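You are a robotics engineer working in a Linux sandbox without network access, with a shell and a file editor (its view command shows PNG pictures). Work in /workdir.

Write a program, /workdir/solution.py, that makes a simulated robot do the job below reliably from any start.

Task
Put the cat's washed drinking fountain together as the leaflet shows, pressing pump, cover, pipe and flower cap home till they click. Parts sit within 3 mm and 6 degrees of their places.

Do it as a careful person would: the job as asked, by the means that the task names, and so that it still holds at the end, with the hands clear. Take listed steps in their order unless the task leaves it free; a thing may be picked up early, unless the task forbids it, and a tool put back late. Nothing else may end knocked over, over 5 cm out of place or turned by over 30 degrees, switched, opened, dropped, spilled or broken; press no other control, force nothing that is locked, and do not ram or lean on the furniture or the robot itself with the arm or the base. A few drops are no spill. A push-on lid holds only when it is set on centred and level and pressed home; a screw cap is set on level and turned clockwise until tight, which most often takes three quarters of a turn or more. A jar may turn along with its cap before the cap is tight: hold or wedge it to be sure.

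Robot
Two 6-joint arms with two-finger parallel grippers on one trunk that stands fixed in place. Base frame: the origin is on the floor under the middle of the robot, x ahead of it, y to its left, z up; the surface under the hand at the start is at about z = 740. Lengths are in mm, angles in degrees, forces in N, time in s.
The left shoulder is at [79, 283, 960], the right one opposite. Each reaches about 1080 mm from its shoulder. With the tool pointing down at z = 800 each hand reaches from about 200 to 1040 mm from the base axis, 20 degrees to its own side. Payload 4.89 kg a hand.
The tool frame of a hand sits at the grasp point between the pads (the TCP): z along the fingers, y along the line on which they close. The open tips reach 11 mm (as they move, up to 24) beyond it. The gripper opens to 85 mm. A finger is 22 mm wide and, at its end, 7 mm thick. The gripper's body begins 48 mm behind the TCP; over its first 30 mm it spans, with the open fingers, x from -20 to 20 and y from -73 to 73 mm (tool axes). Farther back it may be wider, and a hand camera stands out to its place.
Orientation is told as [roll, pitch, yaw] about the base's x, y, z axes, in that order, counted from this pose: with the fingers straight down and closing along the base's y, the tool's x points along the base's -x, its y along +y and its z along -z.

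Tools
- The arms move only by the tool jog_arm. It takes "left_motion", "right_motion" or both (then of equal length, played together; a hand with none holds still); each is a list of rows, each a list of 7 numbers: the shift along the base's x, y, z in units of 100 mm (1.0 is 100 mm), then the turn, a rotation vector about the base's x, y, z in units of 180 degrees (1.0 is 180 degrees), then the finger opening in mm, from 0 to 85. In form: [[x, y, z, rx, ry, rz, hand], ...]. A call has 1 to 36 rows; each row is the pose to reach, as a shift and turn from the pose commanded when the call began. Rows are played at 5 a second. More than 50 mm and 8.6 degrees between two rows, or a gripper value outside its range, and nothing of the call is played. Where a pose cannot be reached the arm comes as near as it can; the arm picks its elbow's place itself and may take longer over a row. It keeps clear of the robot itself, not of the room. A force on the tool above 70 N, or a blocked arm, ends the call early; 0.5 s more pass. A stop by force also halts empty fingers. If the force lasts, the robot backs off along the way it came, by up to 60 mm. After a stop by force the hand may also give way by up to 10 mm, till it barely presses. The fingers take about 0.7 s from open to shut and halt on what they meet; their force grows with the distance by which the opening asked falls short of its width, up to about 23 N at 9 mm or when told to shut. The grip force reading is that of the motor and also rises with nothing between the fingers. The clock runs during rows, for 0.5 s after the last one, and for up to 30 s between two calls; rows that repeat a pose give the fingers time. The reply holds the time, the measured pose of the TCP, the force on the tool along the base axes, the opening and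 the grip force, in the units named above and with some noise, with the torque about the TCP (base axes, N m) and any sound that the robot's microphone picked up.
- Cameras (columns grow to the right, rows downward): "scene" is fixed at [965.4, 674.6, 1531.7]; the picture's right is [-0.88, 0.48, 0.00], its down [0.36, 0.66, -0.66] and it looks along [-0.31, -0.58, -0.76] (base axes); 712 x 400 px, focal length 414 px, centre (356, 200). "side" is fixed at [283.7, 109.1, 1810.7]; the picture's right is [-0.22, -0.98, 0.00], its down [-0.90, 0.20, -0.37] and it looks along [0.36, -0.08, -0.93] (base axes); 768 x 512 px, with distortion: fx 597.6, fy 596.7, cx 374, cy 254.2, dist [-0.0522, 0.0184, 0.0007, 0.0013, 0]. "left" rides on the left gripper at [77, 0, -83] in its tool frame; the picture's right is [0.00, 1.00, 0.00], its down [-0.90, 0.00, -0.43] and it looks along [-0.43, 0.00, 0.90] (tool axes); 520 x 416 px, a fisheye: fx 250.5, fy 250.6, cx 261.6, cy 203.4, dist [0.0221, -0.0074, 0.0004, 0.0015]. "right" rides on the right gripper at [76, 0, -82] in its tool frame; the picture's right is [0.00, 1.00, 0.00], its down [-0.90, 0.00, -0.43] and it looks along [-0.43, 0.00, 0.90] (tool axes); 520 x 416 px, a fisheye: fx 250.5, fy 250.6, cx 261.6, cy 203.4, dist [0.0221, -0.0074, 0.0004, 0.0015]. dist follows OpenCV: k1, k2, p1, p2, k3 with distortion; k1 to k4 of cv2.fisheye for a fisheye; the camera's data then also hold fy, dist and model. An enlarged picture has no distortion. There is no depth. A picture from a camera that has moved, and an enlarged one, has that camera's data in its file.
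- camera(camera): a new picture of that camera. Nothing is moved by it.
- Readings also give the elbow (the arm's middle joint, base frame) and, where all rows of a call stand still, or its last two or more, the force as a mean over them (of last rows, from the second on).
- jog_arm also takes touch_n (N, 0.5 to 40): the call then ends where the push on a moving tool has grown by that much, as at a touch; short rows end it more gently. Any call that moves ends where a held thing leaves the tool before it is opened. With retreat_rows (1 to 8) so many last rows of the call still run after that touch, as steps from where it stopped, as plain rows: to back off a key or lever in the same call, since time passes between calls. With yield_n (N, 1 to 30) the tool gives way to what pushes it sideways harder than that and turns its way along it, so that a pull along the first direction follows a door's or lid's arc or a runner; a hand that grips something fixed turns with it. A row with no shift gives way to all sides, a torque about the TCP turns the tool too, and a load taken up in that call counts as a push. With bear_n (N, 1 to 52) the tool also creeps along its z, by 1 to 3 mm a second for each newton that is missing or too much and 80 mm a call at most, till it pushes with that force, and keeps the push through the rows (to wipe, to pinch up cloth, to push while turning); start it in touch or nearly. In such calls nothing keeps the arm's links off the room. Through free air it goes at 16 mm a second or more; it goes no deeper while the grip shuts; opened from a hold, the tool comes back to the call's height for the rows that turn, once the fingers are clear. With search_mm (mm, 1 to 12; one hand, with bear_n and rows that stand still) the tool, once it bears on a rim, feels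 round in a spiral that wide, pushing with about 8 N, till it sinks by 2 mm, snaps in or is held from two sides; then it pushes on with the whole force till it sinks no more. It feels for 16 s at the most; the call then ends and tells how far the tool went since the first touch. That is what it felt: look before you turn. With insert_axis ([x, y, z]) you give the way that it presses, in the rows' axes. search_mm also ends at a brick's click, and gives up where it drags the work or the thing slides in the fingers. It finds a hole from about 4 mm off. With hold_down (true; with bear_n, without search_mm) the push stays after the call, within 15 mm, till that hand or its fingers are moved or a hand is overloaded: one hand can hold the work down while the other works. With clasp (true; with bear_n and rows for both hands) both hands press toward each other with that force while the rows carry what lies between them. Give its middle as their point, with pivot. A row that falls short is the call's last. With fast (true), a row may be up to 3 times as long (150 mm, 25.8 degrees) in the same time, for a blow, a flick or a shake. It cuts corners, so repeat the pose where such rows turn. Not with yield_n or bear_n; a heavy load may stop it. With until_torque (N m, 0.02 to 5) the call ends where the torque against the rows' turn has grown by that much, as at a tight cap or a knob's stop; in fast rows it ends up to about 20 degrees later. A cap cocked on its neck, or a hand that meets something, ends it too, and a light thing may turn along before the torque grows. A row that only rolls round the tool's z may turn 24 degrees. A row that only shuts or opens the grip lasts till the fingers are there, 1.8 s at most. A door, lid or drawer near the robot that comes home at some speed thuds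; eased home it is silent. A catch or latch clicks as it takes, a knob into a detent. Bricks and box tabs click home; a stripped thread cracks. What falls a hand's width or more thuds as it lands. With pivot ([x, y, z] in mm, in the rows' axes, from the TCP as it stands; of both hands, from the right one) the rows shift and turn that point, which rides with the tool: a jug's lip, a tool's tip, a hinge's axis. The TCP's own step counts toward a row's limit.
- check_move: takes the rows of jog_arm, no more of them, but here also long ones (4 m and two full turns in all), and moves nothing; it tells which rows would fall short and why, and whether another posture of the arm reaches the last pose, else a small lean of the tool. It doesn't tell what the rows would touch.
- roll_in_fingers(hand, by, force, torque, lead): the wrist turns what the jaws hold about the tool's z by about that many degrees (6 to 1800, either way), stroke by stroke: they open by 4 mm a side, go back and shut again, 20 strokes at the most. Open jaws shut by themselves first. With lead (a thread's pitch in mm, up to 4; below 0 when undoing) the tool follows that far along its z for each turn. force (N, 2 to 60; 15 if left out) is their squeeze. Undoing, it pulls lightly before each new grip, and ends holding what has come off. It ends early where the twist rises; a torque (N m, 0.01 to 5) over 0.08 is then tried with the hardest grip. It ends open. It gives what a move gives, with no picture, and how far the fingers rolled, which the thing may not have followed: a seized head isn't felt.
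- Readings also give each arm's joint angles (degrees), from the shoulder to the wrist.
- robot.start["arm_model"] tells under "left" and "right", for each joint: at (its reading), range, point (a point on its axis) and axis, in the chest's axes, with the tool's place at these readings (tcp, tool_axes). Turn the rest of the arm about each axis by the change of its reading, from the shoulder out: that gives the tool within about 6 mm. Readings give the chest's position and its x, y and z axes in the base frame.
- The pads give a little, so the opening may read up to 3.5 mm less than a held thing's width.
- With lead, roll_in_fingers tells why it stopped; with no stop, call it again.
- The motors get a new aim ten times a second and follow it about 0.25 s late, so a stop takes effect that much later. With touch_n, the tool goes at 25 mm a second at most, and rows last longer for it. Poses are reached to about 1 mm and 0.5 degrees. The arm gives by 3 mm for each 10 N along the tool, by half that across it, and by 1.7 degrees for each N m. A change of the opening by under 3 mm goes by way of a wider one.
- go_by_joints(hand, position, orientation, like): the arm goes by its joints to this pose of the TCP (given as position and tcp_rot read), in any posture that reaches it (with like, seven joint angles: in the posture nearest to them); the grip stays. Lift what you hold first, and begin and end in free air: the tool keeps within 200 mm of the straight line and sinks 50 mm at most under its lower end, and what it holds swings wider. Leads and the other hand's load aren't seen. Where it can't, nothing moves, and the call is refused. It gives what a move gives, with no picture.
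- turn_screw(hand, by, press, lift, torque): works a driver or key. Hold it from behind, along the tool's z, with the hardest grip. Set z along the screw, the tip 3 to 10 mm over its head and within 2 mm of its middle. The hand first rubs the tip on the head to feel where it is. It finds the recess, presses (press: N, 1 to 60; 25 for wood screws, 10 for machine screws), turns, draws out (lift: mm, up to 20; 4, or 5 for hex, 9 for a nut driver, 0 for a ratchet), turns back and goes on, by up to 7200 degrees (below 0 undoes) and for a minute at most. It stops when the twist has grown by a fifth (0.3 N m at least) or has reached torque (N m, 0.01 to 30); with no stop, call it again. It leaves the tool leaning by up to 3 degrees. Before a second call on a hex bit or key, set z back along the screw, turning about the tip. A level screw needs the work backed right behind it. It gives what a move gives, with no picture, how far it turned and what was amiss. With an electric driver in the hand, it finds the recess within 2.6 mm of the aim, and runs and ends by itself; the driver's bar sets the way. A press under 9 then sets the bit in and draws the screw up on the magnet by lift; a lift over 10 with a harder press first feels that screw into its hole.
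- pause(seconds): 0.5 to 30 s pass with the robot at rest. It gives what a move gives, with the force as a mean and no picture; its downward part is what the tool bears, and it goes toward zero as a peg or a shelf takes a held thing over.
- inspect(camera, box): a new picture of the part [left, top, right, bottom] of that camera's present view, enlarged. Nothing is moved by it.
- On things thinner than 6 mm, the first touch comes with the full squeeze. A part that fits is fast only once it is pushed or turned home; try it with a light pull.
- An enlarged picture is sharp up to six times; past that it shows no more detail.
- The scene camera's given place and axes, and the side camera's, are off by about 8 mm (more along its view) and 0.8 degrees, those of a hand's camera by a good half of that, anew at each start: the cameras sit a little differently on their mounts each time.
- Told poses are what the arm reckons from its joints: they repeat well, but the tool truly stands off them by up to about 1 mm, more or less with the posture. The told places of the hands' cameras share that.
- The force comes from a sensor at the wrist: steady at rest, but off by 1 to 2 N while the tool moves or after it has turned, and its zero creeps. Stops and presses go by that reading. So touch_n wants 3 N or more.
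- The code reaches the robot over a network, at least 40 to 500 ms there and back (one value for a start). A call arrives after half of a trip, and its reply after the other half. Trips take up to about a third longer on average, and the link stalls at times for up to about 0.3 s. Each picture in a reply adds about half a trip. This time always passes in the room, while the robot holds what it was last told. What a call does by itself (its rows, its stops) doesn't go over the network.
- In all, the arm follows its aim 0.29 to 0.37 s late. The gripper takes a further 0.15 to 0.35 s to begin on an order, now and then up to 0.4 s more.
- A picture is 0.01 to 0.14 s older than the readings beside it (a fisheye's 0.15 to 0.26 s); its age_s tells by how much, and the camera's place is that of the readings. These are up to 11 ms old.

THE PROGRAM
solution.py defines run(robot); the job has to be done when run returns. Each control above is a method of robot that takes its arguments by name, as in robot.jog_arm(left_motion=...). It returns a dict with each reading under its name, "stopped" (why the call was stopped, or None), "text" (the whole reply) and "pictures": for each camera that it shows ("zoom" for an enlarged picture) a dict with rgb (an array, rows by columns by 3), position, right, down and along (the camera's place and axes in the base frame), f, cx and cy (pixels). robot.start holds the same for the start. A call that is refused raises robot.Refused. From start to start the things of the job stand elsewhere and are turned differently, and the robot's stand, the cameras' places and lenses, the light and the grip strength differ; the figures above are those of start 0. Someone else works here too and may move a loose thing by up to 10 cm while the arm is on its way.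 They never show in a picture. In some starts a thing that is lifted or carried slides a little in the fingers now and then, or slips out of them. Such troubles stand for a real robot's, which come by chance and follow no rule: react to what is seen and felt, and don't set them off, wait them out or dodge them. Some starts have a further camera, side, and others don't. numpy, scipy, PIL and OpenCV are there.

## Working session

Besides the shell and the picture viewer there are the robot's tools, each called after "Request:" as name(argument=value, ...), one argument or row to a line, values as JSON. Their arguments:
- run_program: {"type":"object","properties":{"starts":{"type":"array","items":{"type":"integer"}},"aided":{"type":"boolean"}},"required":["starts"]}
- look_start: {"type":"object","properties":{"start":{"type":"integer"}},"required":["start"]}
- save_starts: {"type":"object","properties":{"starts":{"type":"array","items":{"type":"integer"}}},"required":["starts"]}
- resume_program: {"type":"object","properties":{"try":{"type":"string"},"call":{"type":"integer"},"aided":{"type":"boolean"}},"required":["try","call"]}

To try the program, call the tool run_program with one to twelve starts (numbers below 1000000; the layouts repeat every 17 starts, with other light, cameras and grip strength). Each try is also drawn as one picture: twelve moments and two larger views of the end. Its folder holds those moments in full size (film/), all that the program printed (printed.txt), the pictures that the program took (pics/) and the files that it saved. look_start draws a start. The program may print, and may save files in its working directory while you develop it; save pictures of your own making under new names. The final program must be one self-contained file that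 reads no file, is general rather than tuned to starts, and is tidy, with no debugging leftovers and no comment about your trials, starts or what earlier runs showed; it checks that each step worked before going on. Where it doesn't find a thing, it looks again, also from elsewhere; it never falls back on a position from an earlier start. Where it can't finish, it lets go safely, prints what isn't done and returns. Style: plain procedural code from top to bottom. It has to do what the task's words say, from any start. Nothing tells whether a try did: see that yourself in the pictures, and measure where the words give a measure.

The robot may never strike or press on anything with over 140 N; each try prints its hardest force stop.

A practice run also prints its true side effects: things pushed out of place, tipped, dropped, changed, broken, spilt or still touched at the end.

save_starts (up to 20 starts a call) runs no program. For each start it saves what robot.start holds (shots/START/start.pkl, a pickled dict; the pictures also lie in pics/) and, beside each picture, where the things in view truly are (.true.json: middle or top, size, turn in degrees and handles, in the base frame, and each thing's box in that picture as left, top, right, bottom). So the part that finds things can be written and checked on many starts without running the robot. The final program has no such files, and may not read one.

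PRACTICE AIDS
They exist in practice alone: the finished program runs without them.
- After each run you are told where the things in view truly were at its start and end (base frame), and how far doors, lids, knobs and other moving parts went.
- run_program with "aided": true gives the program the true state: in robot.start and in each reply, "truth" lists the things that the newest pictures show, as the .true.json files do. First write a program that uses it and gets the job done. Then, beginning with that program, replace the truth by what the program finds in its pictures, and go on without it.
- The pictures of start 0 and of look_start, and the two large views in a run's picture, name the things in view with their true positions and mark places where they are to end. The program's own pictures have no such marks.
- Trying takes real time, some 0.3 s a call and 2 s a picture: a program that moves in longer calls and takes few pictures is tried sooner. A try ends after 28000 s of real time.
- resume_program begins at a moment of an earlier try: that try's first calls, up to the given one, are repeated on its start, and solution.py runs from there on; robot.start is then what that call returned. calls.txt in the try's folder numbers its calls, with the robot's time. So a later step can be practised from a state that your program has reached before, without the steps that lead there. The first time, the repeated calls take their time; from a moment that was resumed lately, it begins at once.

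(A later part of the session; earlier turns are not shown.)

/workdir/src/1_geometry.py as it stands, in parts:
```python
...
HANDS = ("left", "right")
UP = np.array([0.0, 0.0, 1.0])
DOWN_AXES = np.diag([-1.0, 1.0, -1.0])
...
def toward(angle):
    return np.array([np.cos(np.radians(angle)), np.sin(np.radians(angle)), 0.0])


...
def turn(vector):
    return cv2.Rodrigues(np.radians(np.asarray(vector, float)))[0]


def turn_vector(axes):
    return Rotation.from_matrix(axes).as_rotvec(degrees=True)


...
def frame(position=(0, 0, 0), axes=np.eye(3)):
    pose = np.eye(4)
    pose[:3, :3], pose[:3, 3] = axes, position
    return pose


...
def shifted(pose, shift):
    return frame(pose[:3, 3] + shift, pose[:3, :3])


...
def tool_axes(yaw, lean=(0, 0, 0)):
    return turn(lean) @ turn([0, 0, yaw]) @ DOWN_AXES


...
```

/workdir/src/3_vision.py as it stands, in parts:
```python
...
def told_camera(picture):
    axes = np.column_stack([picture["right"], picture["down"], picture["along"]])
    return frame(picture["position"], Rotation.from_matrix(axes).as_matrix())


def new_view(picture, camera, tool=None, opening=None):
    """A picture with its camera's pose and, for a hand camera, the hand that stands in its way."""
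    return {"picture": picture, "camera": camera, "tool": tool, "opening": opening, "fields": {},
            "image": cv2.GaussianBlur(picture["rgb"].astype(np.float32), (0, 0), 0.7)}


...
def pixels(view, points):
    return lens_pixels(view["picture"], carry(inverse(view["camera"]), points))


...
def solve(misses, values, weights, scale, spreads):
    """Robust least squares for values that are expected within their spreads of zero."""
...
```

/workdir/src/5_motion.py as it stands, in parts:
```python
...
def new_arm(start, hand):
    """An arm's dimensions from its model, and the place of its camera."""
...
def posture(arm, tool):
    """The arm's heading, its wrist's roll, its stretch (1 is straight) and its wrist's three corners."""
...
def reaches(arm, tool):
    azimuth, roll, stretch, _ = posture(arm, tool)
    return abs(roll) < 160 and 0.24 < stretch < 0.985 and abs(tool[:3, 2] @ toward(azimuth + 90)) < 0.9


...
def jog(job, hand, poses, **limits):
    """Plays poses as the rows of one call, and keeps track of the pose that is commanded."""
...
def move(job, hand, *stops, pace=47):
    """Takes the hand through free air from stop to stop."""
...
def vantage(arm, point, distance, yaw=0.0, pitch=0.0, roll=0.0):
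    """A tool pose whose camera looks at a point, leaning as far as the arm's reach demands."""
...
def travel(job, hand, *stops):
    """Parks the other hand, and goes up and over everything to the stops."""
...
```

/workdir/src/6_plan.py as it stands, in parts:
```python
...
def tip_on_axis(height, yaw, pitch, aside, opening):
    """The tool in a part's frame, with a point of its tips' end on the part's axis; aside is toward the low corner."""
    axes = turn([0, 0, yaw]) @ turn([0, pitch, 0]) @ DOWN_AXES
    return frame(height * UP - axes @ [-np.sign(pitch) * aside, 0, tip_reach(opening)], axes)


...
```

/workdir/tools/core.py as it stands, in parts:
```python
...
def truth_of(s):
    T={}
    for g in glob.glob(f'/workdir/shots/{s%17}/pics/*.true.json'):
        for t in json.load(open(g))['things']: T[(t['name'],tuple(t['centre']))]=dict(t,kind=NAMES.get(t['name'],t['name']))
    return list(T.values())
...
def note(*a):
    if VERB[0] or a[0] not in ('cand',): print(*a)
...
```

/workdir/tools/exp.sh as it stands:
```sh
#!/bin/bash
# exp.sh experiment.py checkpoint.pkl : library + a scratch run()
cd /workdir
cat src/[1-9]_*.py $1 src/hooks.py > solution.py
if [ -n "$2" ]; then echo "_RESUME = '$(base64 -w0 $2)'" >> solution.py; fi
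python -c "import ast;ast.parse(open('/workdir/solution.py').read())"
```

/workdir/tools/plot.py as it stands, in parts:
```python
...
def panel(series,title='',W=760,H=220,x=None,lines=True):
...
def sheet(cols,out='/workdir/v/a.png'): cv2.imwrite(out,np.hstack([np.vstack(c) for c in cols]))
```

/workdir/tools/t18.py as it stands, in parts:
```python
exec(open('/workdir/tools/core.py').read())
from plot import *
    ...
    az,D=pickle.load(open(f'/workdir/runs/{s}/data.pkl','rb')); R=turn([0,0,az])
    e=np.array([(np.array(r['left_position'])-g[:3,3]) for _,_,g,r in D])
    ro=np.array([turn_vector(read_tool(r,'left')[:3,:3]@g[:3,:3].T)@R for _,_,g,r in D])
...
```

```bash
cd /workdir; cat > tools/t19.py <<'EOF'
exec(open('/workdir/tools/core.py').read())
D=pickle.load(open('/workdir/runs/034_start15/data.pkl','rb'))
p0=D[0][4]; print({k:v for k,v in p0.items() if k!='rgb'}, p0['rgb'].shape)
g0=cv2.cvtColor(p0['rgb'],cv2.COLOR_RGB2GRAY); c0=told_camera(p0)
pts=cv2.goodFeaturesToTrack(g0,200,0.02,10)
v0=new_view(p0,c0); uv=pts[:,0]
rays=np.c_[(uv-[p0['cx'],p0['cy']])/p0['f'],np.ones(len(uv))]@c0[:3,:3].T
P=c0[:3,3]+rays*((756-c0[2,3])/rays[:,2:])
cmd=np.zeros(3)
for tag,step,rot,r,p in D:
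    cmd+=step
    g=cv2.cvtColor(p['rgb'],cv2.COLOR_RGB2GRAY)
    guess=pixels(new_view(p,shifted(c0,cmd)),P).astype(np.float32)[:,None].copy()
    q,st,_=cv2.calcOpticalFlowPyrLK(g0,g,pts,guess,winSize=(31,31),maxLevel=2,flags=cv2.OPTFLOW_USE_INITIAL_FLOW)
    vv=new_view(p,c0); v=np.zeros(3)
    def miss(v):
        vv['camera']=shifted(c0,v); return (pixels(vv,P)-q[:,0]).ravel()
    for sc in (5,1,.5): v=solve(miss,v,np.repeat(st[:,0],2)*1.0,sc,(99,99,99))
    c=told_camera(p)
    print(tag,'cmd',cmd,'seen-cmd',v-cmd,'cam-cmd',c[:3,3]-c0[:3,3]-cmd,'read-cmd',np.array(r['left_position'])-D[0][3]['left_position']-cmd,'rot',turn_vector(c[:3,:3]@c0[:3,:3].T),r['left_tcp_rot'])
EOF
python tools/t19.py
```

```text
{'position': array([756.6,  82.3, 925.5]), 'right': array([ 0.27,  0.96, -0.  ]), 'down': array([ 0.87, -0.24,  0.43]), 'along': array([ 0.41, -0.12, -0.9 ]), 'f': 1381.8, 'cx': 269.3, 'cy': 482.4, 'age_s': 0.179} (520, 520, 3)
0 cmd [0. 0. 0.] seen-cmd [-0.  0. -0.] cam-cmd [0. 0. 0.] read-cmd [0. 0. 0.] rot [0. 0. 0.] [-0.1, 0.1, -15.7]
1 cmd [0.2 0.  0. ] seen-cmd [-0.21  0.01 -0.01] cam-cmd [-0.2  0.   0. ] read-cmd [-0.2  0.   0. ] rot [-0.  0.  0.] [-0.1, 0.1, -15.7]
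1 cmd [0.4 0.  0. ] seen-cmd [-0.39  0.    0.  ] cam-cmd [-0.3  0.   0. ] read-cmd [-0.4  0.   0. ] rot [-0.  0.  0.] [-0.1, 0.1, -15.7]
1 cmd [0.6 0.  0. ] seen-cmd [-0.59  0.    0.01] cam-cmd [-0.5  0.   0. ] read-cmd [-0.6  0.   0. ] rot [-0.  0.  0.] [-0.1, 0.1, -15.7]
1 cmd [0.8 0.  0. ] seen-cmd [-0.81  0.   -0.02] cam-cmd [-0.8  0.   0. ] read-cmd [-0.7  0.   0. ] rot [-0.  0.  0.] [-0.1, 0.0, -15.7]
1 cmd [1. 0. 0.] seen-cmd [-0.05  0.33 -0.08] cam-cmd [0.1 0.5 0.1] read-cmd [0. 0. 0.] rot [-0.01 -0.01 -0.02] [-0.1, 0.1, -15.7]
1 cmd [1.2 0.  0. ] seen-cmd [-0.24  0.31 -0.09] cam-cmd [-0.1  0.5  0.1] read-cmd [-0.2  0.   0. ] rot [-0.01 -0.01 -0.02] [-0.1, 0.1, -15.7]
1 cmd [1.4 0.  0. ] seen-cmd [-0.43  0.33 -0.1 ] cam-cmd [-0.3  0.5  0.1] read-cmd [-0.4  0.   0. ] rot [-0.01 -0.01 -0.01] [-0.1, 0.1, -15.7]
1 cmd [1.6 0.  0. ] seen-cmd [-0.63  0.34 -0.11] cam-cmd [-0.5  0.5  0.1] read-cmd [-0.6  0.   0. ] rot [-0.01 -0.01 -0.01] [-0.1, 0.0, -15.7]
1 cmd [1.8 0.  0. ] seen-cmd [-0.85  0.31 -0.09] cam-cmd [-0.7  0.5  0.1] read-cmd [-0.8  0.   0. ] rot [-0.01 -0.01 -0.01] [-0.1, 0.0, -15.7]
1 cmd [2. 0. 0.] seen-cmd [ 0.2  -0.31 -0.1 ] cam-cmd [0.3 0.  0.1] read-cmd [ 0.  -0.4  0. ] rot [-0.02 -0.   -0.  ] [-0.1, 0.0, -15.7]
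1 cmd [2.2 0.  0. ] seen-cmd [ 0.01 -0.3  -0.04] cam-cmd [0.1 0.  0.1] read-cmd [-0.2 -0.3  0. ] rot [-0.02 -0.    0.  ] [-0.1, 0.0, -15.7]
1 cmd [2.4 0.  0. ] seen-cmd [-0.2  -0.31 -0.02] cam-cmd [-0.1  0.   0.1] read-cmd [-0.4 -0.3  0. ] rot [-0.02 -0.    0.  ] [-0.1, 0.0, -15.7]
1 cmd [2.6 0.  0. ] seen-cmd [-0.38 -0.3  -0.07] cam-cmd [-0.3  0.   0.1] read-cmd [-0.6 -0.4  0. ] rot [-0.02 -0.    0.  ] [-0.1, 0.0, -15.7]
1 cmd [2.8 0.  0. ] seen-cmd [-0.6  -0.29 -0.04] cam-cmd [-0.5  0.   0.1] read-cmd [-0.8 -0.3  0. ] rot [-0.02 -0.    0.  ] [-0.1, 0.0, -15.7]
1 cmd [2.6 0.  0. ] seen-cmd [-0.4  -0.31 -0.04] cam-cmd [-0.3  0.   0.1] read-cmd [-0.6 -0.3  0. ] rot [-0.02 -0.    0.  ] [-0.1, 0.0, -15.7]
1 cmd [2.4 0.  0. ] seen-cmd [-0.2  -0.3  -0.03] cam-cmd [-0.1  0.   0.1] read-cmd [-0.4 -0.4  0. ] rot [-0.02 -0.    0.  ] [-0.1, 0.0, -15.7]
1 cmd [2.2 0.  0. ] seen-cmd [ 0.01 -0.29 -0.06] cam-cmd [0.1 0.  0.1] read-cmd [-0.2 -0.3  0. ] rot [-0.02 -0.    0.  ] [-0.1, 0.0, -15.7]
1 cmd [2. 0. 0.] seen-cmd [ 0.22 -0.3  -0.07] cam-cmd [0.3 0.  0.1] read-cmd [ 0.  -0.3  0. ] rot [-0.02 -0.    0.  ] [-0.1, 0.0, -15.7]
1 cmd [1.8 0.  0. ] seen-cmd [ 0.4  -0.31 -0.04] cam-cmd [0.5 0.  0.1] read-cmd [ 0.2 -0.3  0. ] rot [-0.02 -0.    0.  ] [-0.1, 0.0, -15.7]
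1 cmd [1.6 0.  0. ] seen-cmd [ 0.61 -0.3  -0.05] cam-cmd [0.7 0.  0.1] read-cmd [ 0.4 -0.4  0. ] rot [-0.02 -0.    0.  ] [-0.1, 0.0, -15.7]
1 cmd [1.4 0.  0. ] seen-cmd [-0.46  0.32 -0.05] cam-cmd [-0.3  0.5  0. ] read-cmd [-0.5  0.3  0.2] rot [-0.01 -0.   -0.  ] [-0.1, 0.1, -15.7]
1 cmd [1.2 0.  0. ] seen-cmd [-0.26  0.33 -0.08] cam-cmd [-0.1  0.5 -0.1] read-cmd [-0.3  0.3  0.1] rot [-0.01 -0.   -0.  ] [-0.1, 0.1, -15.7]
2 cmd [1.2 0.2 0. ] seen-cmd [-0.25  0.15 -0.06] cam-cmd [-0.1  0.3 -0.1] read-cmd [-0.4  0.1  0.1] rot [-0.01 -0.    0.  ] [-0.1, 0.1, -15.7]
2 cmd [1.2 0.4 0. ] seen-cmd [-0.26 -0.06 -0.08] cam-cmd [-0.1  0.1 -0.1] read-cmd [-0.3 -0.1  0.1] rot [-0.01  0.    0.  ] [-0.1, 0.1, -15.7]
2 cmd [1.2 0.6 0. ] seen-cmd [-0.25 -0.28 -0.1 ] cam-cmd [-0.1 -0.1 -0.1] read-cmd [-0.3 -0.3  0.1] rot [-0.01  0.    0.  ] [-0.1, 0.1, -15.7]
2 cmd [1.2 0.8 0. ] seen-cmd [-0.27 -0.47 -0.07] cam-cmd [-0.1 -0.3 -0.1] read-cmd [-0.3 -0.5  0.1] rot [-0.01  0.    0.  ] [-0.1, 0.1, -15.7]
2 cmd [1.2 1.  0. ] seen-cmd [-0.26 -0.64 -0.09] cam-cmd [-0.1 -0.5 -0.1] read-cmd [-0.3 -0.7  0.1] rot [-0.01  0.    0.  ] [-0.1, 0.1, -15.7]
2 cmd [1.2 1.2 0. ] seen-cmd [-0.51  0.11 -0.21] cam-cmd [-0.4  0.4  0.3] read-cmd [-0.5  0.1  0.1] rot [-0.02 -0.01  0.02] [-0.1, 0.0, -15.7]
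2 cmd [1.2 1.4 0. ] seen-cmd [-0.54 -0.12 -0.21] cam-cmd [-0.5  0.2  0.2] read-cmd [-0.6 -0.1  0. ] rot [-0.02 -0.01  0.02] [-0.1, 0.0, -15.7]
2 cmd [1.2 1.6 0. ] seen-cmd [-0.53 -0.29 -0.19] cam-cmd [-0.4  0.   0.2] read-cmd [-0.6 -0.3  0. ] rot [-0.02 -0.01  0.02] [-0.1, 0.1, -15.7]
2 cmd [1.2 1.8 0. ] seen-cmd [-0.54 -0.53 -0.18] cam-cmd [-0.5 -0.2  0.2] read-cmd [-0.6 -0.5  0. ] rot [-0.02 -0.01  0.01] [-0.1, 0.1, -15.7]
2 cmd [1.2 2.  0. ] seen-cmd [ 0.36 -0.35 -0.1 ] cam-cmd [ 0.4 -0.3  0.1] read-cmd [ 0.4 -0.4  0.1] rot [-0.01  0.   -0.  ] [-0.1, 0.1, -15.7]
3 cmd [ 1.2  2.  -1.2] seen-cmd [ 0.37 -0.36  0.  ] cam-cmd [ 0.5 -0.3  0.4] read-cmd [ 0.5 -0.3  0.1] rot [-0.01 -0.   -0.  ] [-0.1, 0.1, -15.7]
3 cmd [ 1.2  2.  -2.4] seen-cmd [ 0.4  -0.36  0.21] cam-cmd [ 0.4 -0.2  0.6] read-cmd [ 0.6 -0.3  0.4] rot [-0.   -0.01  0.01] [-0.1, 0.1, -15.7]
3 cmd [ 1.2  2.  -3.6] seen-cmd [ 0.41 -0.36 -0.25] cam-cmd [ 0.5 -0.4 -0. ] read-cmd [ 0.3 -0.4 -0.1] rot [-0.01  0.   -0.01] [-0.1, 0.0, -15.7]
3 cmd [ 1.2  2.  -4.8] seen-cmd [ 0.44 -0.36 -0.12] cam-cmd [ 0.4 -0.3  0.2] read-cmd [ 0.4 -0.3  0.2] rot [-0.01 -0.01 -0.01] [-0.1, 0.0, -15.7]
3 cmd [ 1.2  2.  -6. ] seen-cmd [ 0.45 -0.35  0.18] cam-cmd [ 0.5 -0.2  0.4] read-cmd [ 0.4 -0.3  0.4] rot [-0.01 -0.02  0.01] [-0.1, 0.0, -15.7]
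3 cmd [ 1.2  2.  -7.2] seen-cmd [ 0.55 -0.34 -0.34] cam-cmd [ 0.5 -0.2 -0. ] read-cmd [ 0.2 -0.2 -0.1] rot [-0.01  0.   -0.  ] [-0.1, 0.0, -15.7]
3 cmd [ 1.2  2.  -6. ] seen-cmd [ 0.51 -0.33 -0.28] cam-cmd [ 0.5 -0.1  0.1] read-cmd [ 0.4 -0.3  0. ] rot [-0.01 -0.   -0.01] [-0.1, 0.0, -15.7]
3 cmd [ 1.2  2.  -4.8] seen-cmd [ 0.54 -0.34 -0.53] cam-cmd [ 0.7  0.  -0.3] read-cmd [ 0.6 -0.3 -0.2] rot [-0.01 -0.02  0.01] [-0.1, 0.0, -15.7]
3 cmd [ 1.2  2.  -3.6] seen-cmd [ 0.53 -0.3  -0.75] cam-cmd [ 0.4 -0.2 -0.3] read-cmd [ 0.5 -0.3 -0.4] rot [-0.02 -0.01 -0.01] [-0.1, 0.0, -15.7]
3 cmd [ 1.2  2.  -2.4] seen-cmd [ 0.55 -0.27 -0.45] cam-cmd [ 0.5 -0.3  0.2] read-cmd [ 0.4 -0.6 -0.2] rot [-0.02  0.   -0.03] [-0.1, 0.0, -15.7]
3 cmd [ 1.2  2.  -1.2] seen-cmd [ 0.47 -0.28 -0.49] cam-cmd [ 0.5  0.  -0.3] read-cmd [ 0.3 -0.2 -0.2] rot [-0.01 -0.    0.01] [-0.1, 0.0, -15.7]
3 cmd [1.2 2.  0. ] seen-cmd [ 0.45 -0.26 -0.62] cam-cmd [ 0.3 -0.2 -0.2] read-cmd [ 0.3 -0.4 -0.5] rot [-0.01 -0.02 -0.  ] [-0.1, 0.0, -15.7]
4 cmd [ 1.2  2.  30. ] seen-cmd [-0.69 -0.44 -0.79] cam-cmd [-0.5 -0.3 -0.4] read-cmd [-0.8 -0.7 -0.1] rot [-0.02  0.01 -0.  ] [-0.1, 0.0, -15.7]
4 cmd [1.2 2.  0. ] seen-cmd [-0.14 -0.44 -0.35] cam-cmd [-0.  -0.4  0.1] read-cmd [-0.1 -0.4 -0.3] rot [-0.02 -0.   -0.  ] [-0.1, 0.1, -15.7]
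4 cmd [ 1.2  2.  30. ] seen-cmd [-0.41 -0.25 -0.84] cam-cmd [-0.1 -0.1 -0.2] read-cmd [-0.3 -0.2 -0.2] rot [-0.02 -0.01 -0.01] [-0.1, 0.0, -15.7]
4 cmd [1.2 2.  0. ] seen-cmd [-0.2 -0.4 -0.2] cam-cmd [-0.  -0.1  0.2] read-cmd [-0.3 -0.4 -0.1] rot [-0.01 -0.01  0.01] [-0.1, 0.1, -15.7]
4 cmd [ 1.2  2.  30. ] seen-cmd [-0.3  -0.23 -0.61] cam-cmd [-0.1 -0.2  0. ] read-cmd [-0.2 -0.3  0. ] rot [-0.02  0.01 -0.01] [-0.1, 0.1, -15.7]
4 cmd [1.2 2.  0. ] seen-cmd [-0.05 -0.17 -0.51] cam-cmd [-0.1  0.   0. ] read-cmd [-0.2  0.  -0.2] rot [-0.02  0.01  0.  ] [-0.1, 0.1, -15.7]
5 cmd [1.2 2.  0. ] seen-cmd [-0.08 -0.23 -0.28] cam-cmd [-0.1  0.   0.1] read-cmd [-0.2  0.   0. ] rot [-0.02  0.01  0.  ] [-0.1, 0.1, -15.7]
5 cmd [1.2 2.  0. ] seen-cmd [-0.08 -0.23 -0.27] cam-cmd [-0.1  0.   0.1] read-cmd [-0.2  0.   0. ] rot [-0.02  0.01  0.  ] [-0.1, 0.1, -15.7]
5 cmd [1.2 2.  0. ] seen-cmd [-0.08 -0.22 -0.27] cam-cmd [-0.1  0.   0.1] read-cmd [-0.2  0.   0. ] rot [-0.02  0.01  0.  ] [-0.1, 0.1, -15.7]
5 cmd [1.2 2.  0. ] seen-cmd [-0.07 -0.23 -0.29] cam-cmd [-0.1  0.   0.1] read-cmd [-0.2  0.   0. ] rot [-0.02  0.01  0.  ] [-0.1, 0.1, -15.7]
5 cmd [1.2 2.  0. ] seen-cmd [-0.05 -0.23 -0.34] cam-cmd [-0.1  0.   0.1] read-cmd [-0.2  0.   0. ] rot [-0.02  0.01  0.  ] [-0.1, 0.1, -15.7]
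5 cmd [1.2 2.  0. ] seen-cmd [-0.03 -0.35 -0.72] cam-cmd [-0.2 -0.8  0.1] read-cmd [-0.2  0.   0. ] rot [-0.02  0.    0.5 ] [-0.1, 0.1, -15.2]
5 cmd [1.2 2.  0. ] seen-cmd [-0.06 -0.33 -0.69] cam-cmd [-0.2 -0.8  0.1] read-cmd [-0.2  0.   0. ] rot [-0.02  0.    0.5 ] [-0.1, 0.1, -15.2]
```

```bash
cd /workdir
cat > exp/e11.py <<'EOF'

def run(robot):
    job = {"robot": robot, "reply": robot.start, "arms": {hand: new_arm(robot.start, hand) for hand in HANDS}}
    hand = 'left'; a = job['arms'][hand]
    spot = np.array([740.0, 120, 752.6 + 24.3])
    az = posture(a, frame(spot, DOWN_AXES))[0]; R = turn([0, 0, az])
    a['opening'] = 0
    travel(job, hand, frame(spot + 60 * UP, tool_axes(az)), frame(spot + 5 * UP, tool_axes(az)))
    cmd = np.zeros(3); data = []
    def go(step, tag, rows=3):
        step = np.round(step, 1); cmd[:] += step
        r = robot.jog_arm(left_motion=[[float(v) for v in (*step / 100, 0, 0, 0, 0)]] * rows)
        data.append((tag, cmd.copy(), np.array(r['left_position']), np.array(r['left_mean force']), np.array(r['left_moment'])))
        return r
    e1 = np.array([0.95, 0.33, 0]); e2 = np.array([-0.33, 0.95, 0])
    for i in range(12): go([0, 0, -1.0], 1)
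    for i in range(4): go([0, 0, 0], 2, 8)
    for i in range(12): go([0, 0, 1.0], 3)
    for i in range(12): go([0, 0, -1.0], 4)
    for i in range(8): go([0.2, 0, 0], 5)
    for i in range(16): go([-0.2, 0, 0], 6)
    for i in range(8): go([0.2, 0, 0], 7)
    for i in range(12): go([0, 0, 1.0], 8)
    for k in range(3):
        go([0, 0, -4.0], 9)
        for s in (-8, 0, 4, 0, 4, 4): go([0, 0, s], 10)
    go([0, 0, -4.0], 9)
    for k in range(8):
        go([0, 0.2, 1], 11); go([0, 0, -1], 11)
        for s in (-4, -4, 4, 4): go([0, 0, s], 12)
    go([0, 0, 40.0], 9)
    pickle.dump((az, data), open('data.pkl', 'wb'))
EOF
tools/exp.sh exp/e11.py
cat > tools/t20.py <<'EOF'
exec(open('/workdir/tools/core.py').read())
from plot import *
az,D=pickle.load(open(f'/workdir/runs/{sys.argv[1]}/data.pkl','rb')); R=turn([0,0,az]); print(az)
D=D[:-1]
tag,cmd,pos,F,M=[np.array(x) for x in zip(*D)]
F=F-F[:2].mean(0); pos=pos-pos[:3].mean(0)+cmd[:3].mean(0)
sheet([[panel(v,n,1500,230) for v,n in ((cmd*[1,1,.1],'cmd'),(pos*[1,1,.1],'pos'),(F[:,:2],'F base'),((F@R)[:,:2],'F arm'),(F[:,2],'Fz'))]])
EOF
```

```text
(no output)
```

Request:
run_program(
  starts=[15],
  aided=true,
)

```text
start 15: the program ran to its end; ended at 237 s after 157 calls; force stops 0; side effects: none; picture: runs/035_start15/film.png
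truly, at the start (base frame, mm): pump impeller middle [542.0, 85.0, 765.0], turned -172.0 degrees; foam sleeve middle [395.0, -76.0, 767.0], turned 27.0 degrees; filter tray middle [805.0, 39.0, 761.0], turned -143.0 degrees; carbon filter pod middle [845.0, 324.0, 747.0], turned -100.0 degrees; carbon filter pod middle [471.0, 52.0, 754.0], turned 131.0 degrees; carbon filter pod middle [250.0, -231.0, 759.0], turned 53.0 degrees; fountain lid middle [506.0, -237.0, 765.0], turned -135.0 degrees; leaf collar middle [781.0, 242.0, 759.0], turned 150.0 degrees; petal ring middle [400.0, -371.0, 759.0], turned 178.0 degrees; pump motor middle [694.0, 123.0, 765.0], turned -135.0 degrees; pump cover middle [501.0, -18.0, 765.0], turned -138.0 degrees; riser pipe middle [362.0, -154.0, 794.0], turned -135.0 degrees; flower cap middle [592.0, 66.0, 760.0], turned 26.0 degrees; fountain bowl middle [648.0, -90.0, 788.0], turned -135.0 degrees; fountain parts board middle [612.0, -53.0, 754.0], turned -135.0 degrees; cat fountain leaflet middle [885.0, -184.0, 873.0], turned -135.0 degrees
truly, at the end (base frame, mm): pump impeller middle [542.0, 85.0, 765.0], turned -172.0 degrees; foam sleeve middle [395.0, -76.0, 767.0], turned 27.0 degrees; filter tray middle [805.0, 39.0, 761.0], turned -143.0 degrees; carbon filter pod middle [845.0, 324.0, 747.0], turned -100.0 degrees; carbon filter pod middle [471.0, 53.0, 754.0], turned 131.0 degrees; carbon filter pod middle [250.0, -231.0, 759.0], turned 53.0 degrees; fountain lid middle [506.0, -237.0, 765.0], turned -135.0 degrees; leaf collar middle [782.0, 242.0, 759.0], turned 150.0 degrees; petal ring middle [400.0, -371.0, 759.0], turned 178.0 degrees; pump motor middle [695.0, 123.0, 765.0], turned -135.0 degrees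; pump cover middle [502.0, -18.0, 765.0], turned -138.0 degrees; riser pipe middle [363.0, -154.0, 794.0], turned -135.0 degrees; flower cap middle [592.0, 66.0, 760.0], turned 26.0 degrees; fountain parts board middle [612.0, -53.0, 754.0], turned -135.0 degrees; fountain bowl middle [649.0, -90.0, 788.0], turned -135.0 degrees; cat fountain leaflet middle [885.0, -184.0, 873.0], turned -135.0 degrees
sim 236.8 cpu 1 calls 157
```

```bash
cd /workdir; python tools/t20.py 035_start15
```

```text
-13.418141816977217
```

View /workdir/v/a.png

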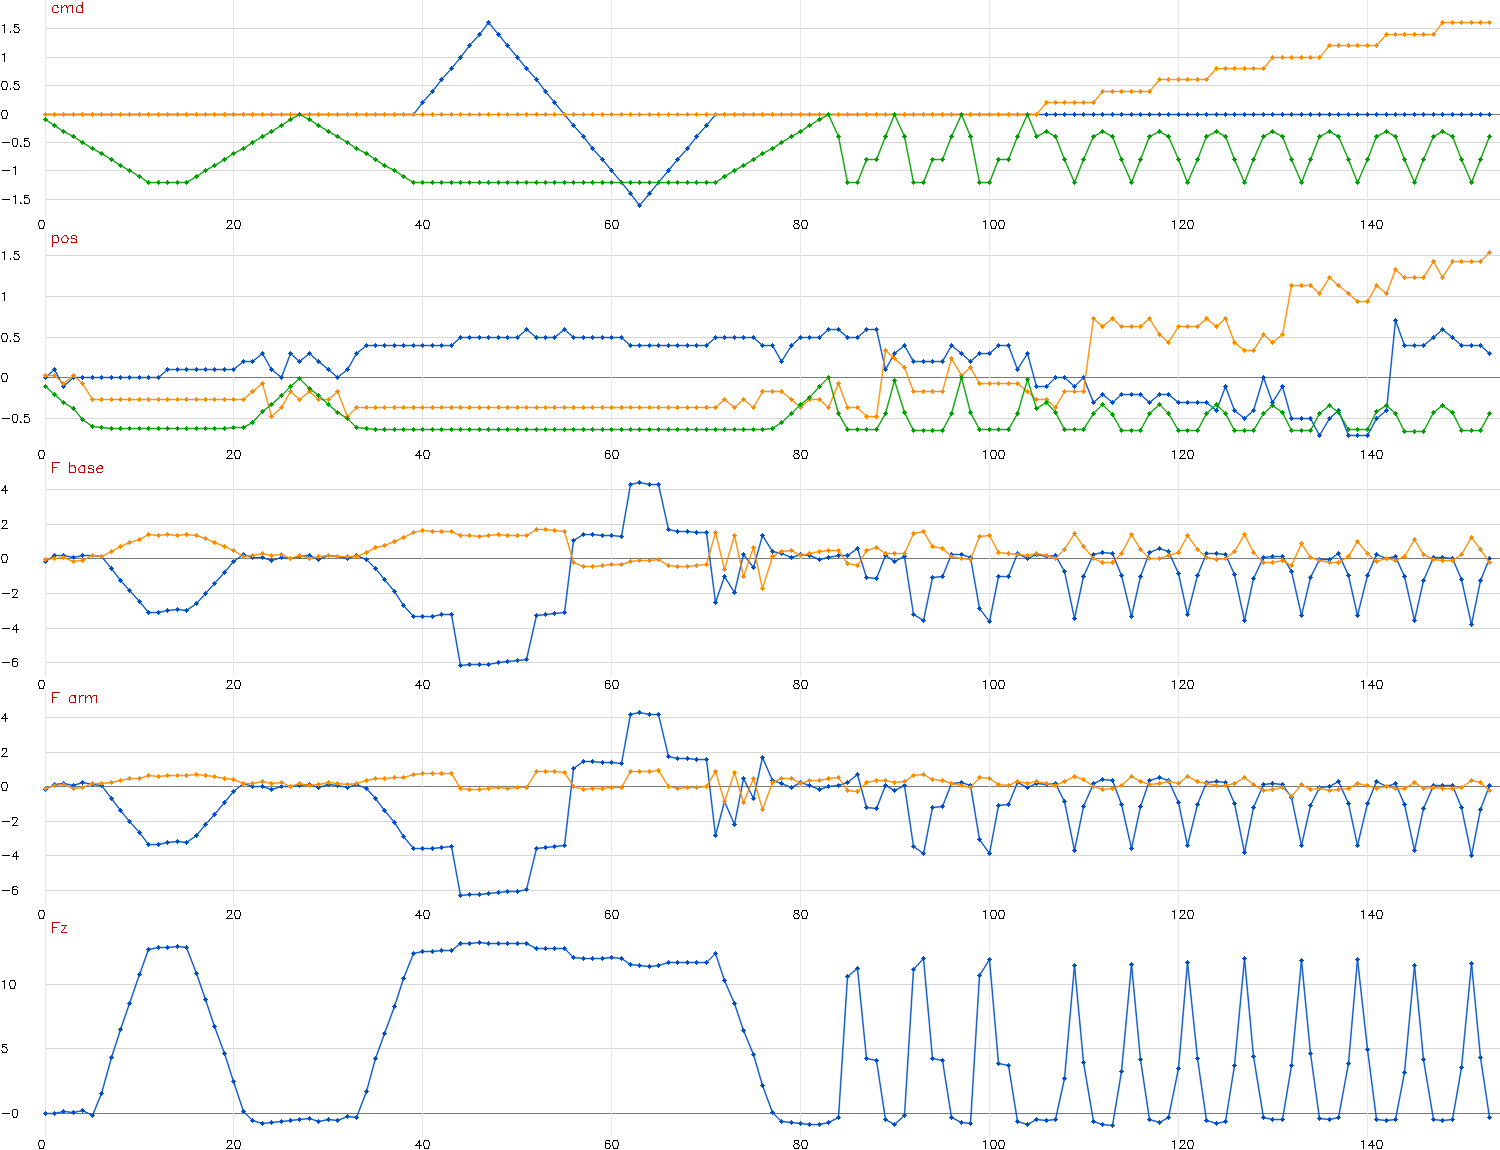

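```bash
cd /workdir
cat > exp/e12.py <<'EOF'

def run(robot):
    job = {"robot": robot, "reply": robot.start, "arms": {hand: new_arm(robot.start, hand) for hand in HANDS}, 'clicked': set(), 'pushed': None}
    hand = 'left'; a = job['arms'][hand]
    T = {t['name']: t for t in robot.start['truth']}
    if T['fountain bowl']['centre'][0] < 660:
        spot = np.array(T['filter tray']['centre'])
        travel(job, hand, vantage(a, spot + [0, 30, 0], 170))
        data = []; P = np.array(job['reply']['left_position']); O = job['reply']['left_tcp_rot']; like = job['reply']['left_joint angles']
        def shot(tag, step, r):
            p = robot.inspect(camera=hand, box=[215, 120, 305, 210])['pictures']['zoom']
            data.append((tag, step, 0, {k: v for k, v in r.items() if k not in ('pictures', 'truth')}, p))
        def go(step, tag):
            shot(tag, step, robot.jog_arm(left_motion=[[float(v) for v in (*np.array(step) / 100, 0, 0, 0, 85)]] * 3)); P[:] += step
        def joints(step, tag):
            P[:] += step
            r = robot.go_by_joints(hand=hand, position=[float(v) for v in P], orientation=O, like=like); note(r['time'], r['text'][:200].replace('\n', '|'))
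            shot(tag, step, r)
        go([0, 0, 0], 0); joints([0, 0, 0], 1)
        for i in range(5): joints([0.2, 0, 0], 1)
        for i in range(4): joints([0.3, 0.1, 20 * (1 - 2 * (i % 2))], 2)
        for i in range(6): go([0.2, 0, 1 - 2 * (i % 2)], 3)
        joints([0, 0, 10], 4); joints([0, 0, -10], 4)
        for i in range(6): go([-0.2, 0, 1 - 2 * (i % 2)], 5)
        pickle.dump(data, open('data.pkl', 'wb'))
        return
    bowl = np.array(T['fountain bowl']['centre']); data = []
    az = posture(a, frame(bowl, DOWN_AXES))[0]
    spot = np.r_[(bowl + 82.5 * toward(az + 90))[:2], 752 + 72]
    az = posture(a, frame(spot, DOWN_AXES))[0]; R = turn([0, 0, az])
    a['opening'] = 0
    for lean in (0, 20, 35, 50, -15):
        tool = frame(spot) @ tip_on_axis(0, az, -lean, 11 if lean else 0, 0)
        note(lean, 'tool z', tool[:3, 2] @ R, 'camera', (tool @ a['mount'])[:3, 3] - spot, posture(a, tool)[:3])
        if not reaches(a, tool): continue
        travel(job, hand, shifted(tool, 40 * UP), shifted(tool, 5 * UP))
        out = []
        def go(dz):
            r = jog(job, hand, [shifted(a['aim'], dz * UP)] * 3); out.append(np.r_[np.array(r['left_mean force']) @ R, r['left_position'][2]])
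            return out[-1][2] - out[0][2]
        go(-1); n = 0
        while go(-2) < 9 and n < 9: n += 1
        for _ in range(3): go(2)
        out = np.array(out); note('lean', lean, '\n', (out - out[0]).T); data.append((lean, tool, out))
        move(job, hand, shifted(tool, 60 * UP))
    pickle.dump((az, a, data), open('data.pkl', 'wb'))
EOF
tools/exp.sh exp/e12.py; python - <<'EOF'
exec(open('/workdir/tools/core.py').read())
print(tip_on_axis(0,0,-30,11,0))
for s in range(17): print(s,[t['centre'] for t in truth_of(s) if t['kind']=='bowl'][:1])
EOF
```

```text
[[-0.87  0.    0.5  -2.64]
 [ 0.    1.    0.    0.  ]
 [-0.5   0.   -0.87 26.58]
 [ 0.    0.    0.    1.  ]]
0 [[684.0, -55.0, 788.0]]
1 [[719.0, -161.0, 788.0]]
2 [[684.0, -125.0, 788.0]]
3 [[522.0, 295.0, 788.0]]
4 [[719.0, -161.0, 788.0]]
5 [[719.0, -161.0, 788.0]]
6 [[684.0, -125.0, 788.0]]
7 [[648.0, -231.0, 788.0]]
8 [[684.0, -125.0, 788.0]]
9 [[719.0, -90.0, 788.0]]
10 [[684.0, -125.0, 788.0]]
11 [[719.0, -19.0, 788.0]]
12 [[719.0, -231.0, 788.0]]
13 [[719.0, -161.0, 788.0]]
14 [[684.0, -196.0, 788.0]]
15 [[648.0, -90.0, 788.0]]
16 [[719.0, -161.0, 788.0]]
```

```bash
cd /workdir; sed -i "s/if T\['fountain bowl'\]\['centre'\]\[0\] < 660:/if 640 < T['fountain bowl']['centre'][0] < 660:/" exp/e12.py; tools/exp.sh exp/e12.py; sed -i "s#034_start15#'+sys.argv[1]+'#" tools/t19.py
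```

```text
(no output)
```

Request:
run_program(
  starts=[15,11,3],
  aided=true,
)

```text
start 15: the program ran to its end; ended at 46 s after 52 calls; force stops 0; side effects: none; picture: runs/036_start15/film.png
truly, at the start (base frame, mm): pump impeller middle [542.0, 85.0, 765.0], turned -172.0 degrees; foam sleeve middle [395.0, -76.0, 767.0], turned 27.0 degrees; filter tray middle [805.0, 39.0, 761.0], turned -143.0 degrees; carbon filter pod middle [845.0, 324.0, 747.0], turned -100.0 degrees; carbon filter pod middle [471.0, 52.0, 754.0], turned 131.0 degrees; carbon filter pod middle [250.0, -231.0, 759.0], turned 53.0 degrees; fountain lid middle [506.0, -237.0, 765.0], turned -135.0 degrees; leaf collar middle [781.0, 242.0, 759.0], turned 150.0 degrees; petal ring middle [400.0, -371.0, 759.0], turned 178.0 degrees; pump motor middle [694.0, 123.0, 765.0], turned -135.0 degrees; pump cover middle [501.0, -18.0, 765.0], turned -138.0 degrees; riser pipe middle [362.0, -154.0, 794.0], turned -135.0 degrees; flower cap middle [592.0, 66.0, 760.0], turned 26.0 degrees; fountain bowl middle [648.0, -90.0, 788.0], turned -135.0 degrees; fountain parts board middle [612.0, -53.0, 754.0], turned -135.0 degrees; cat fountain leaflet middle [885.0, -184.0, 873.0], turned -135.0 degrees
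truly, at the end (base frame, mm): pump impeller middle [542.0, 85.0, 765.0], turned -172.0 degrees; foam sleeve middle [395.0, -76.0, 767.0], turned 27.0 degrees; filter tray middle [805.0, 39.0, 761.0], turned -143.0 degrees; carbon filter pod middle [845.0, 324.0, 747.0], turned -100.0 degrees; carbon filter pod middle [471.0, 52.0, 754.0], turned 131.0 degrees; carbon filter pod middle [250.0, -231.0, 759.0], turned 53.0 degrees; fountain lid middle [506.0, -237.0, 765.0], turned -135.0 degrees; leaf collar middle [781.0, 242.0, 759.0], turned 150.0 degrees; petal ring middle [400.0, -371.0, 759.0], turned 178.0 degrees; pump motor middle [694.0, 123.0, 765.0], turned -135.0 degrees; pump cover middle [501.0, -18.0, 765.0], turned -138.0 degrees; riser pipe middle [362.0, -154.0, 794.0], turned -135.0 degrees; flower cap middle [592.0, 66.0, 760.0], turned 26.0 degrees; cat fountain leaflet middle [885.0, -184.0, 873.0], turned -135.0 degrees; fountain bowl middle [648.0, -90.0, 788.0], turned -135.0 degrees; fountain parts board middle [612.0, -53.0, 754.0], turned -135.0 degrees
sim 45.6 cpu 0 calls 52

start 11: the program ran to its end; ended at 90 s after 57 calls; force stops 0; side effects: none; picture: runs/036_start11/film.png
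truly, at the start (base frame, mm): pump impeller middle [724.0, 247.0, 765.0], turned 155.0 degrees; foam sleeve middle [472.0, -288.0, 767.0], turned -135.0 degrees; filter tray middle [920.0, 128.0, 761.0], turned 42.0 degrees; carbon filter pod middle [607.0, 181.0, 755.0], turned 38.0 degrees; carbon filter pod middle [796.0, 345.0, 759.0], turned 115.0 degrees; carbon filter pod middle [599.0, 44.0, 759.0], turned 139.0 degrees; fountain lid middle [576.0, -166.0, 765.0], turned -135.0 degrees; leaf collar middle [1017.0, 238.0, 759.0], turned 109.0 degrees; petal ring middle [399.0, -192.0, 759.0], turned -19.0 degrees; pump motor middle [840.0, 409.0, 761.0], turned 142.0 degrees; pump cover middle [539.0, 6.0, 765.0], turned 30.0 degrees; riser pipe middle [433.0, -83.0, 794.0], turned -135.0 degrees; flower cap middle [496.0, 78.0, 748.0], turned 156.0 degrees; fountain bowl middle [719.0, -19.0, 788.0], turned -135.0 degrees; fountain parts board middle [682.0, 18.0, 754.0], turned -135.0 degrees; cat fountain leaflet middle [940.0, -215.0, 873.0], turned -153.0 degrees
truly, at the end (base frame, mm): pump impeller middle [724.0, 247.0, 765.0], turned 155.0 degrees; foam sleeve middle [472.0, -288.0, 767.0], turned -135.0 degrees; filter tray middle [920.0, 128.0, 761.0], turned 42.0 degrees; carbon filter pod middle [606.0, 181.0, 755.0], turned 37.0 degrees; carbon filter pod middle [796.0, 345.0, 759.0], turned 115.0 degrees; carbon filter pod middle [599.0, 44.0, 759.0], turned 139.0 degrees; fountain lid middle [576.0, -166.0, 765.0], turned -135.0 degrees; leaf collar middle [1017.0, 238.0, 759.0], turned 109.0 degrees; petal ring middle [400.0, -192.0, 759.0], turned -19.0 degrees; pump motor middle [840.0, 410.0, 761.0], turned 143.0 degrees; pump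 cover middle [539.0, 6.0, 765.0], turned 30.0 degrees; riser pipe middle [433.0, -83.0, 794.0], turned -135.0 degrees; flower cap middle [496.0, 78.0, 748.0], turned 156.0 degrees; fountain bowl middle [719.0, -19.0, 788.0], turned -135.0 degrees; fountain parts board middle [682.0, 18.0, 754.0], turned -135.0 degrees; cat fountain leaflet middle [940.0, -215.0, 873.0], turned -153.0 degrees
sim 89.6 cpu 0 calls 57

start 3: the program ran to its end; ended at 86 s after 45 calls; force stops 0; side effects: none; picture: runs/036_start3/film.png
truly, at the start (base frame, mm): pump impeller middle [410.0, 566.0, 765.0], turned -112.0 degrees; foam sleeve middle [555.0, -88.0, 767.0], turned 123.0 degrees; filter tray middle [522.0, 495.0, 761.0], turned -90.0 degrees; carbon filter pod middle [307.0, 327.0, 756.0], turned 119.0 degrees; carbon filter pod middle [345.0, 619.0, 759.0], turned -129.0 degrees; carbon filter pod middle [330.0, -6.0, 759.0], turned 123.0 degrees; fountain lid middle [525.0, 90.0, 765.0], turned -90.0 degrees; leaf collar middle [447.0, 724.0, 751.0], turned 78.0 degrees; petal ring middle [462.0, -57.0, 759.0], turned -90.0 degrees; pump motor middle [397.0, 503.0, 765.0], turned -101.0 degrees; pump cover middle [401.0, 209.0, 765.0], turned -11.0 degrees; riser pipe middle [365.0, 47.0, 794.0], turned -90.0 degrees; flower cap middle [390.0, 405.0, 760.0], turned 138.0 degrees; fountain bowl middle [522.0, 295.0, 788.0], turned -90.0 degrees; fountain parts board middle [470.0, 295.0, 754.0], turned -90.0 degrees; cat fountain leaflet middle [808.0, 236.0, 873.0], turned -90.0 degrees
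truly, at the end (base frame, mm): pump impeller middle [410.0, 566.0, 765.0], turned -112.0 degrees; foam sleeve middle [555.0, -88.0, 767.0], turned 123.0 degrees; filter tray middle [522.0, 495.0, 761.0], turned -90.0 degrees; carbon filter pod middle [306.0, 327.0, 756.0], turned 119.0 degrees; carbon filter pod middle [345.0, 619.0, 759.0], turned -129.0 degrees; carbon filter pod middle [330.0, -6.0, 759.0], turned 123.0 degrees; fountain lid middle [525.0, 90.0, 765.0], turned -90.0 degrees; leaf collar middle [447.0, 724.0, 751.0], turned 78.0 degrees; petal ring middle [462.0, -57.0, 759.0], turned -90.0 degrees; pump motor middle [397.0, 503.0, 765.0], turned -101.0 degrees; pump cover middle [401.0, 209.0, 765.0], turned -11.0 degrees; riser pipe middle [365.0, 48.0, 794.0], turned -90.0 degrees; flower cap middle [390.0, 405.0, 760.0], turned 138.0 degrees; fountain bowl middle [522.0, 295.0, 788.0], turned -90.0 degrees; fountain parts board middle [470.0, 295.0, 754.0], turned -90.0 degrees; cat fountain leaflet middle [808.0, 236.0, 873.0], turned -90.0 degrees
sim 85.4 cpu 0 calls 45
```

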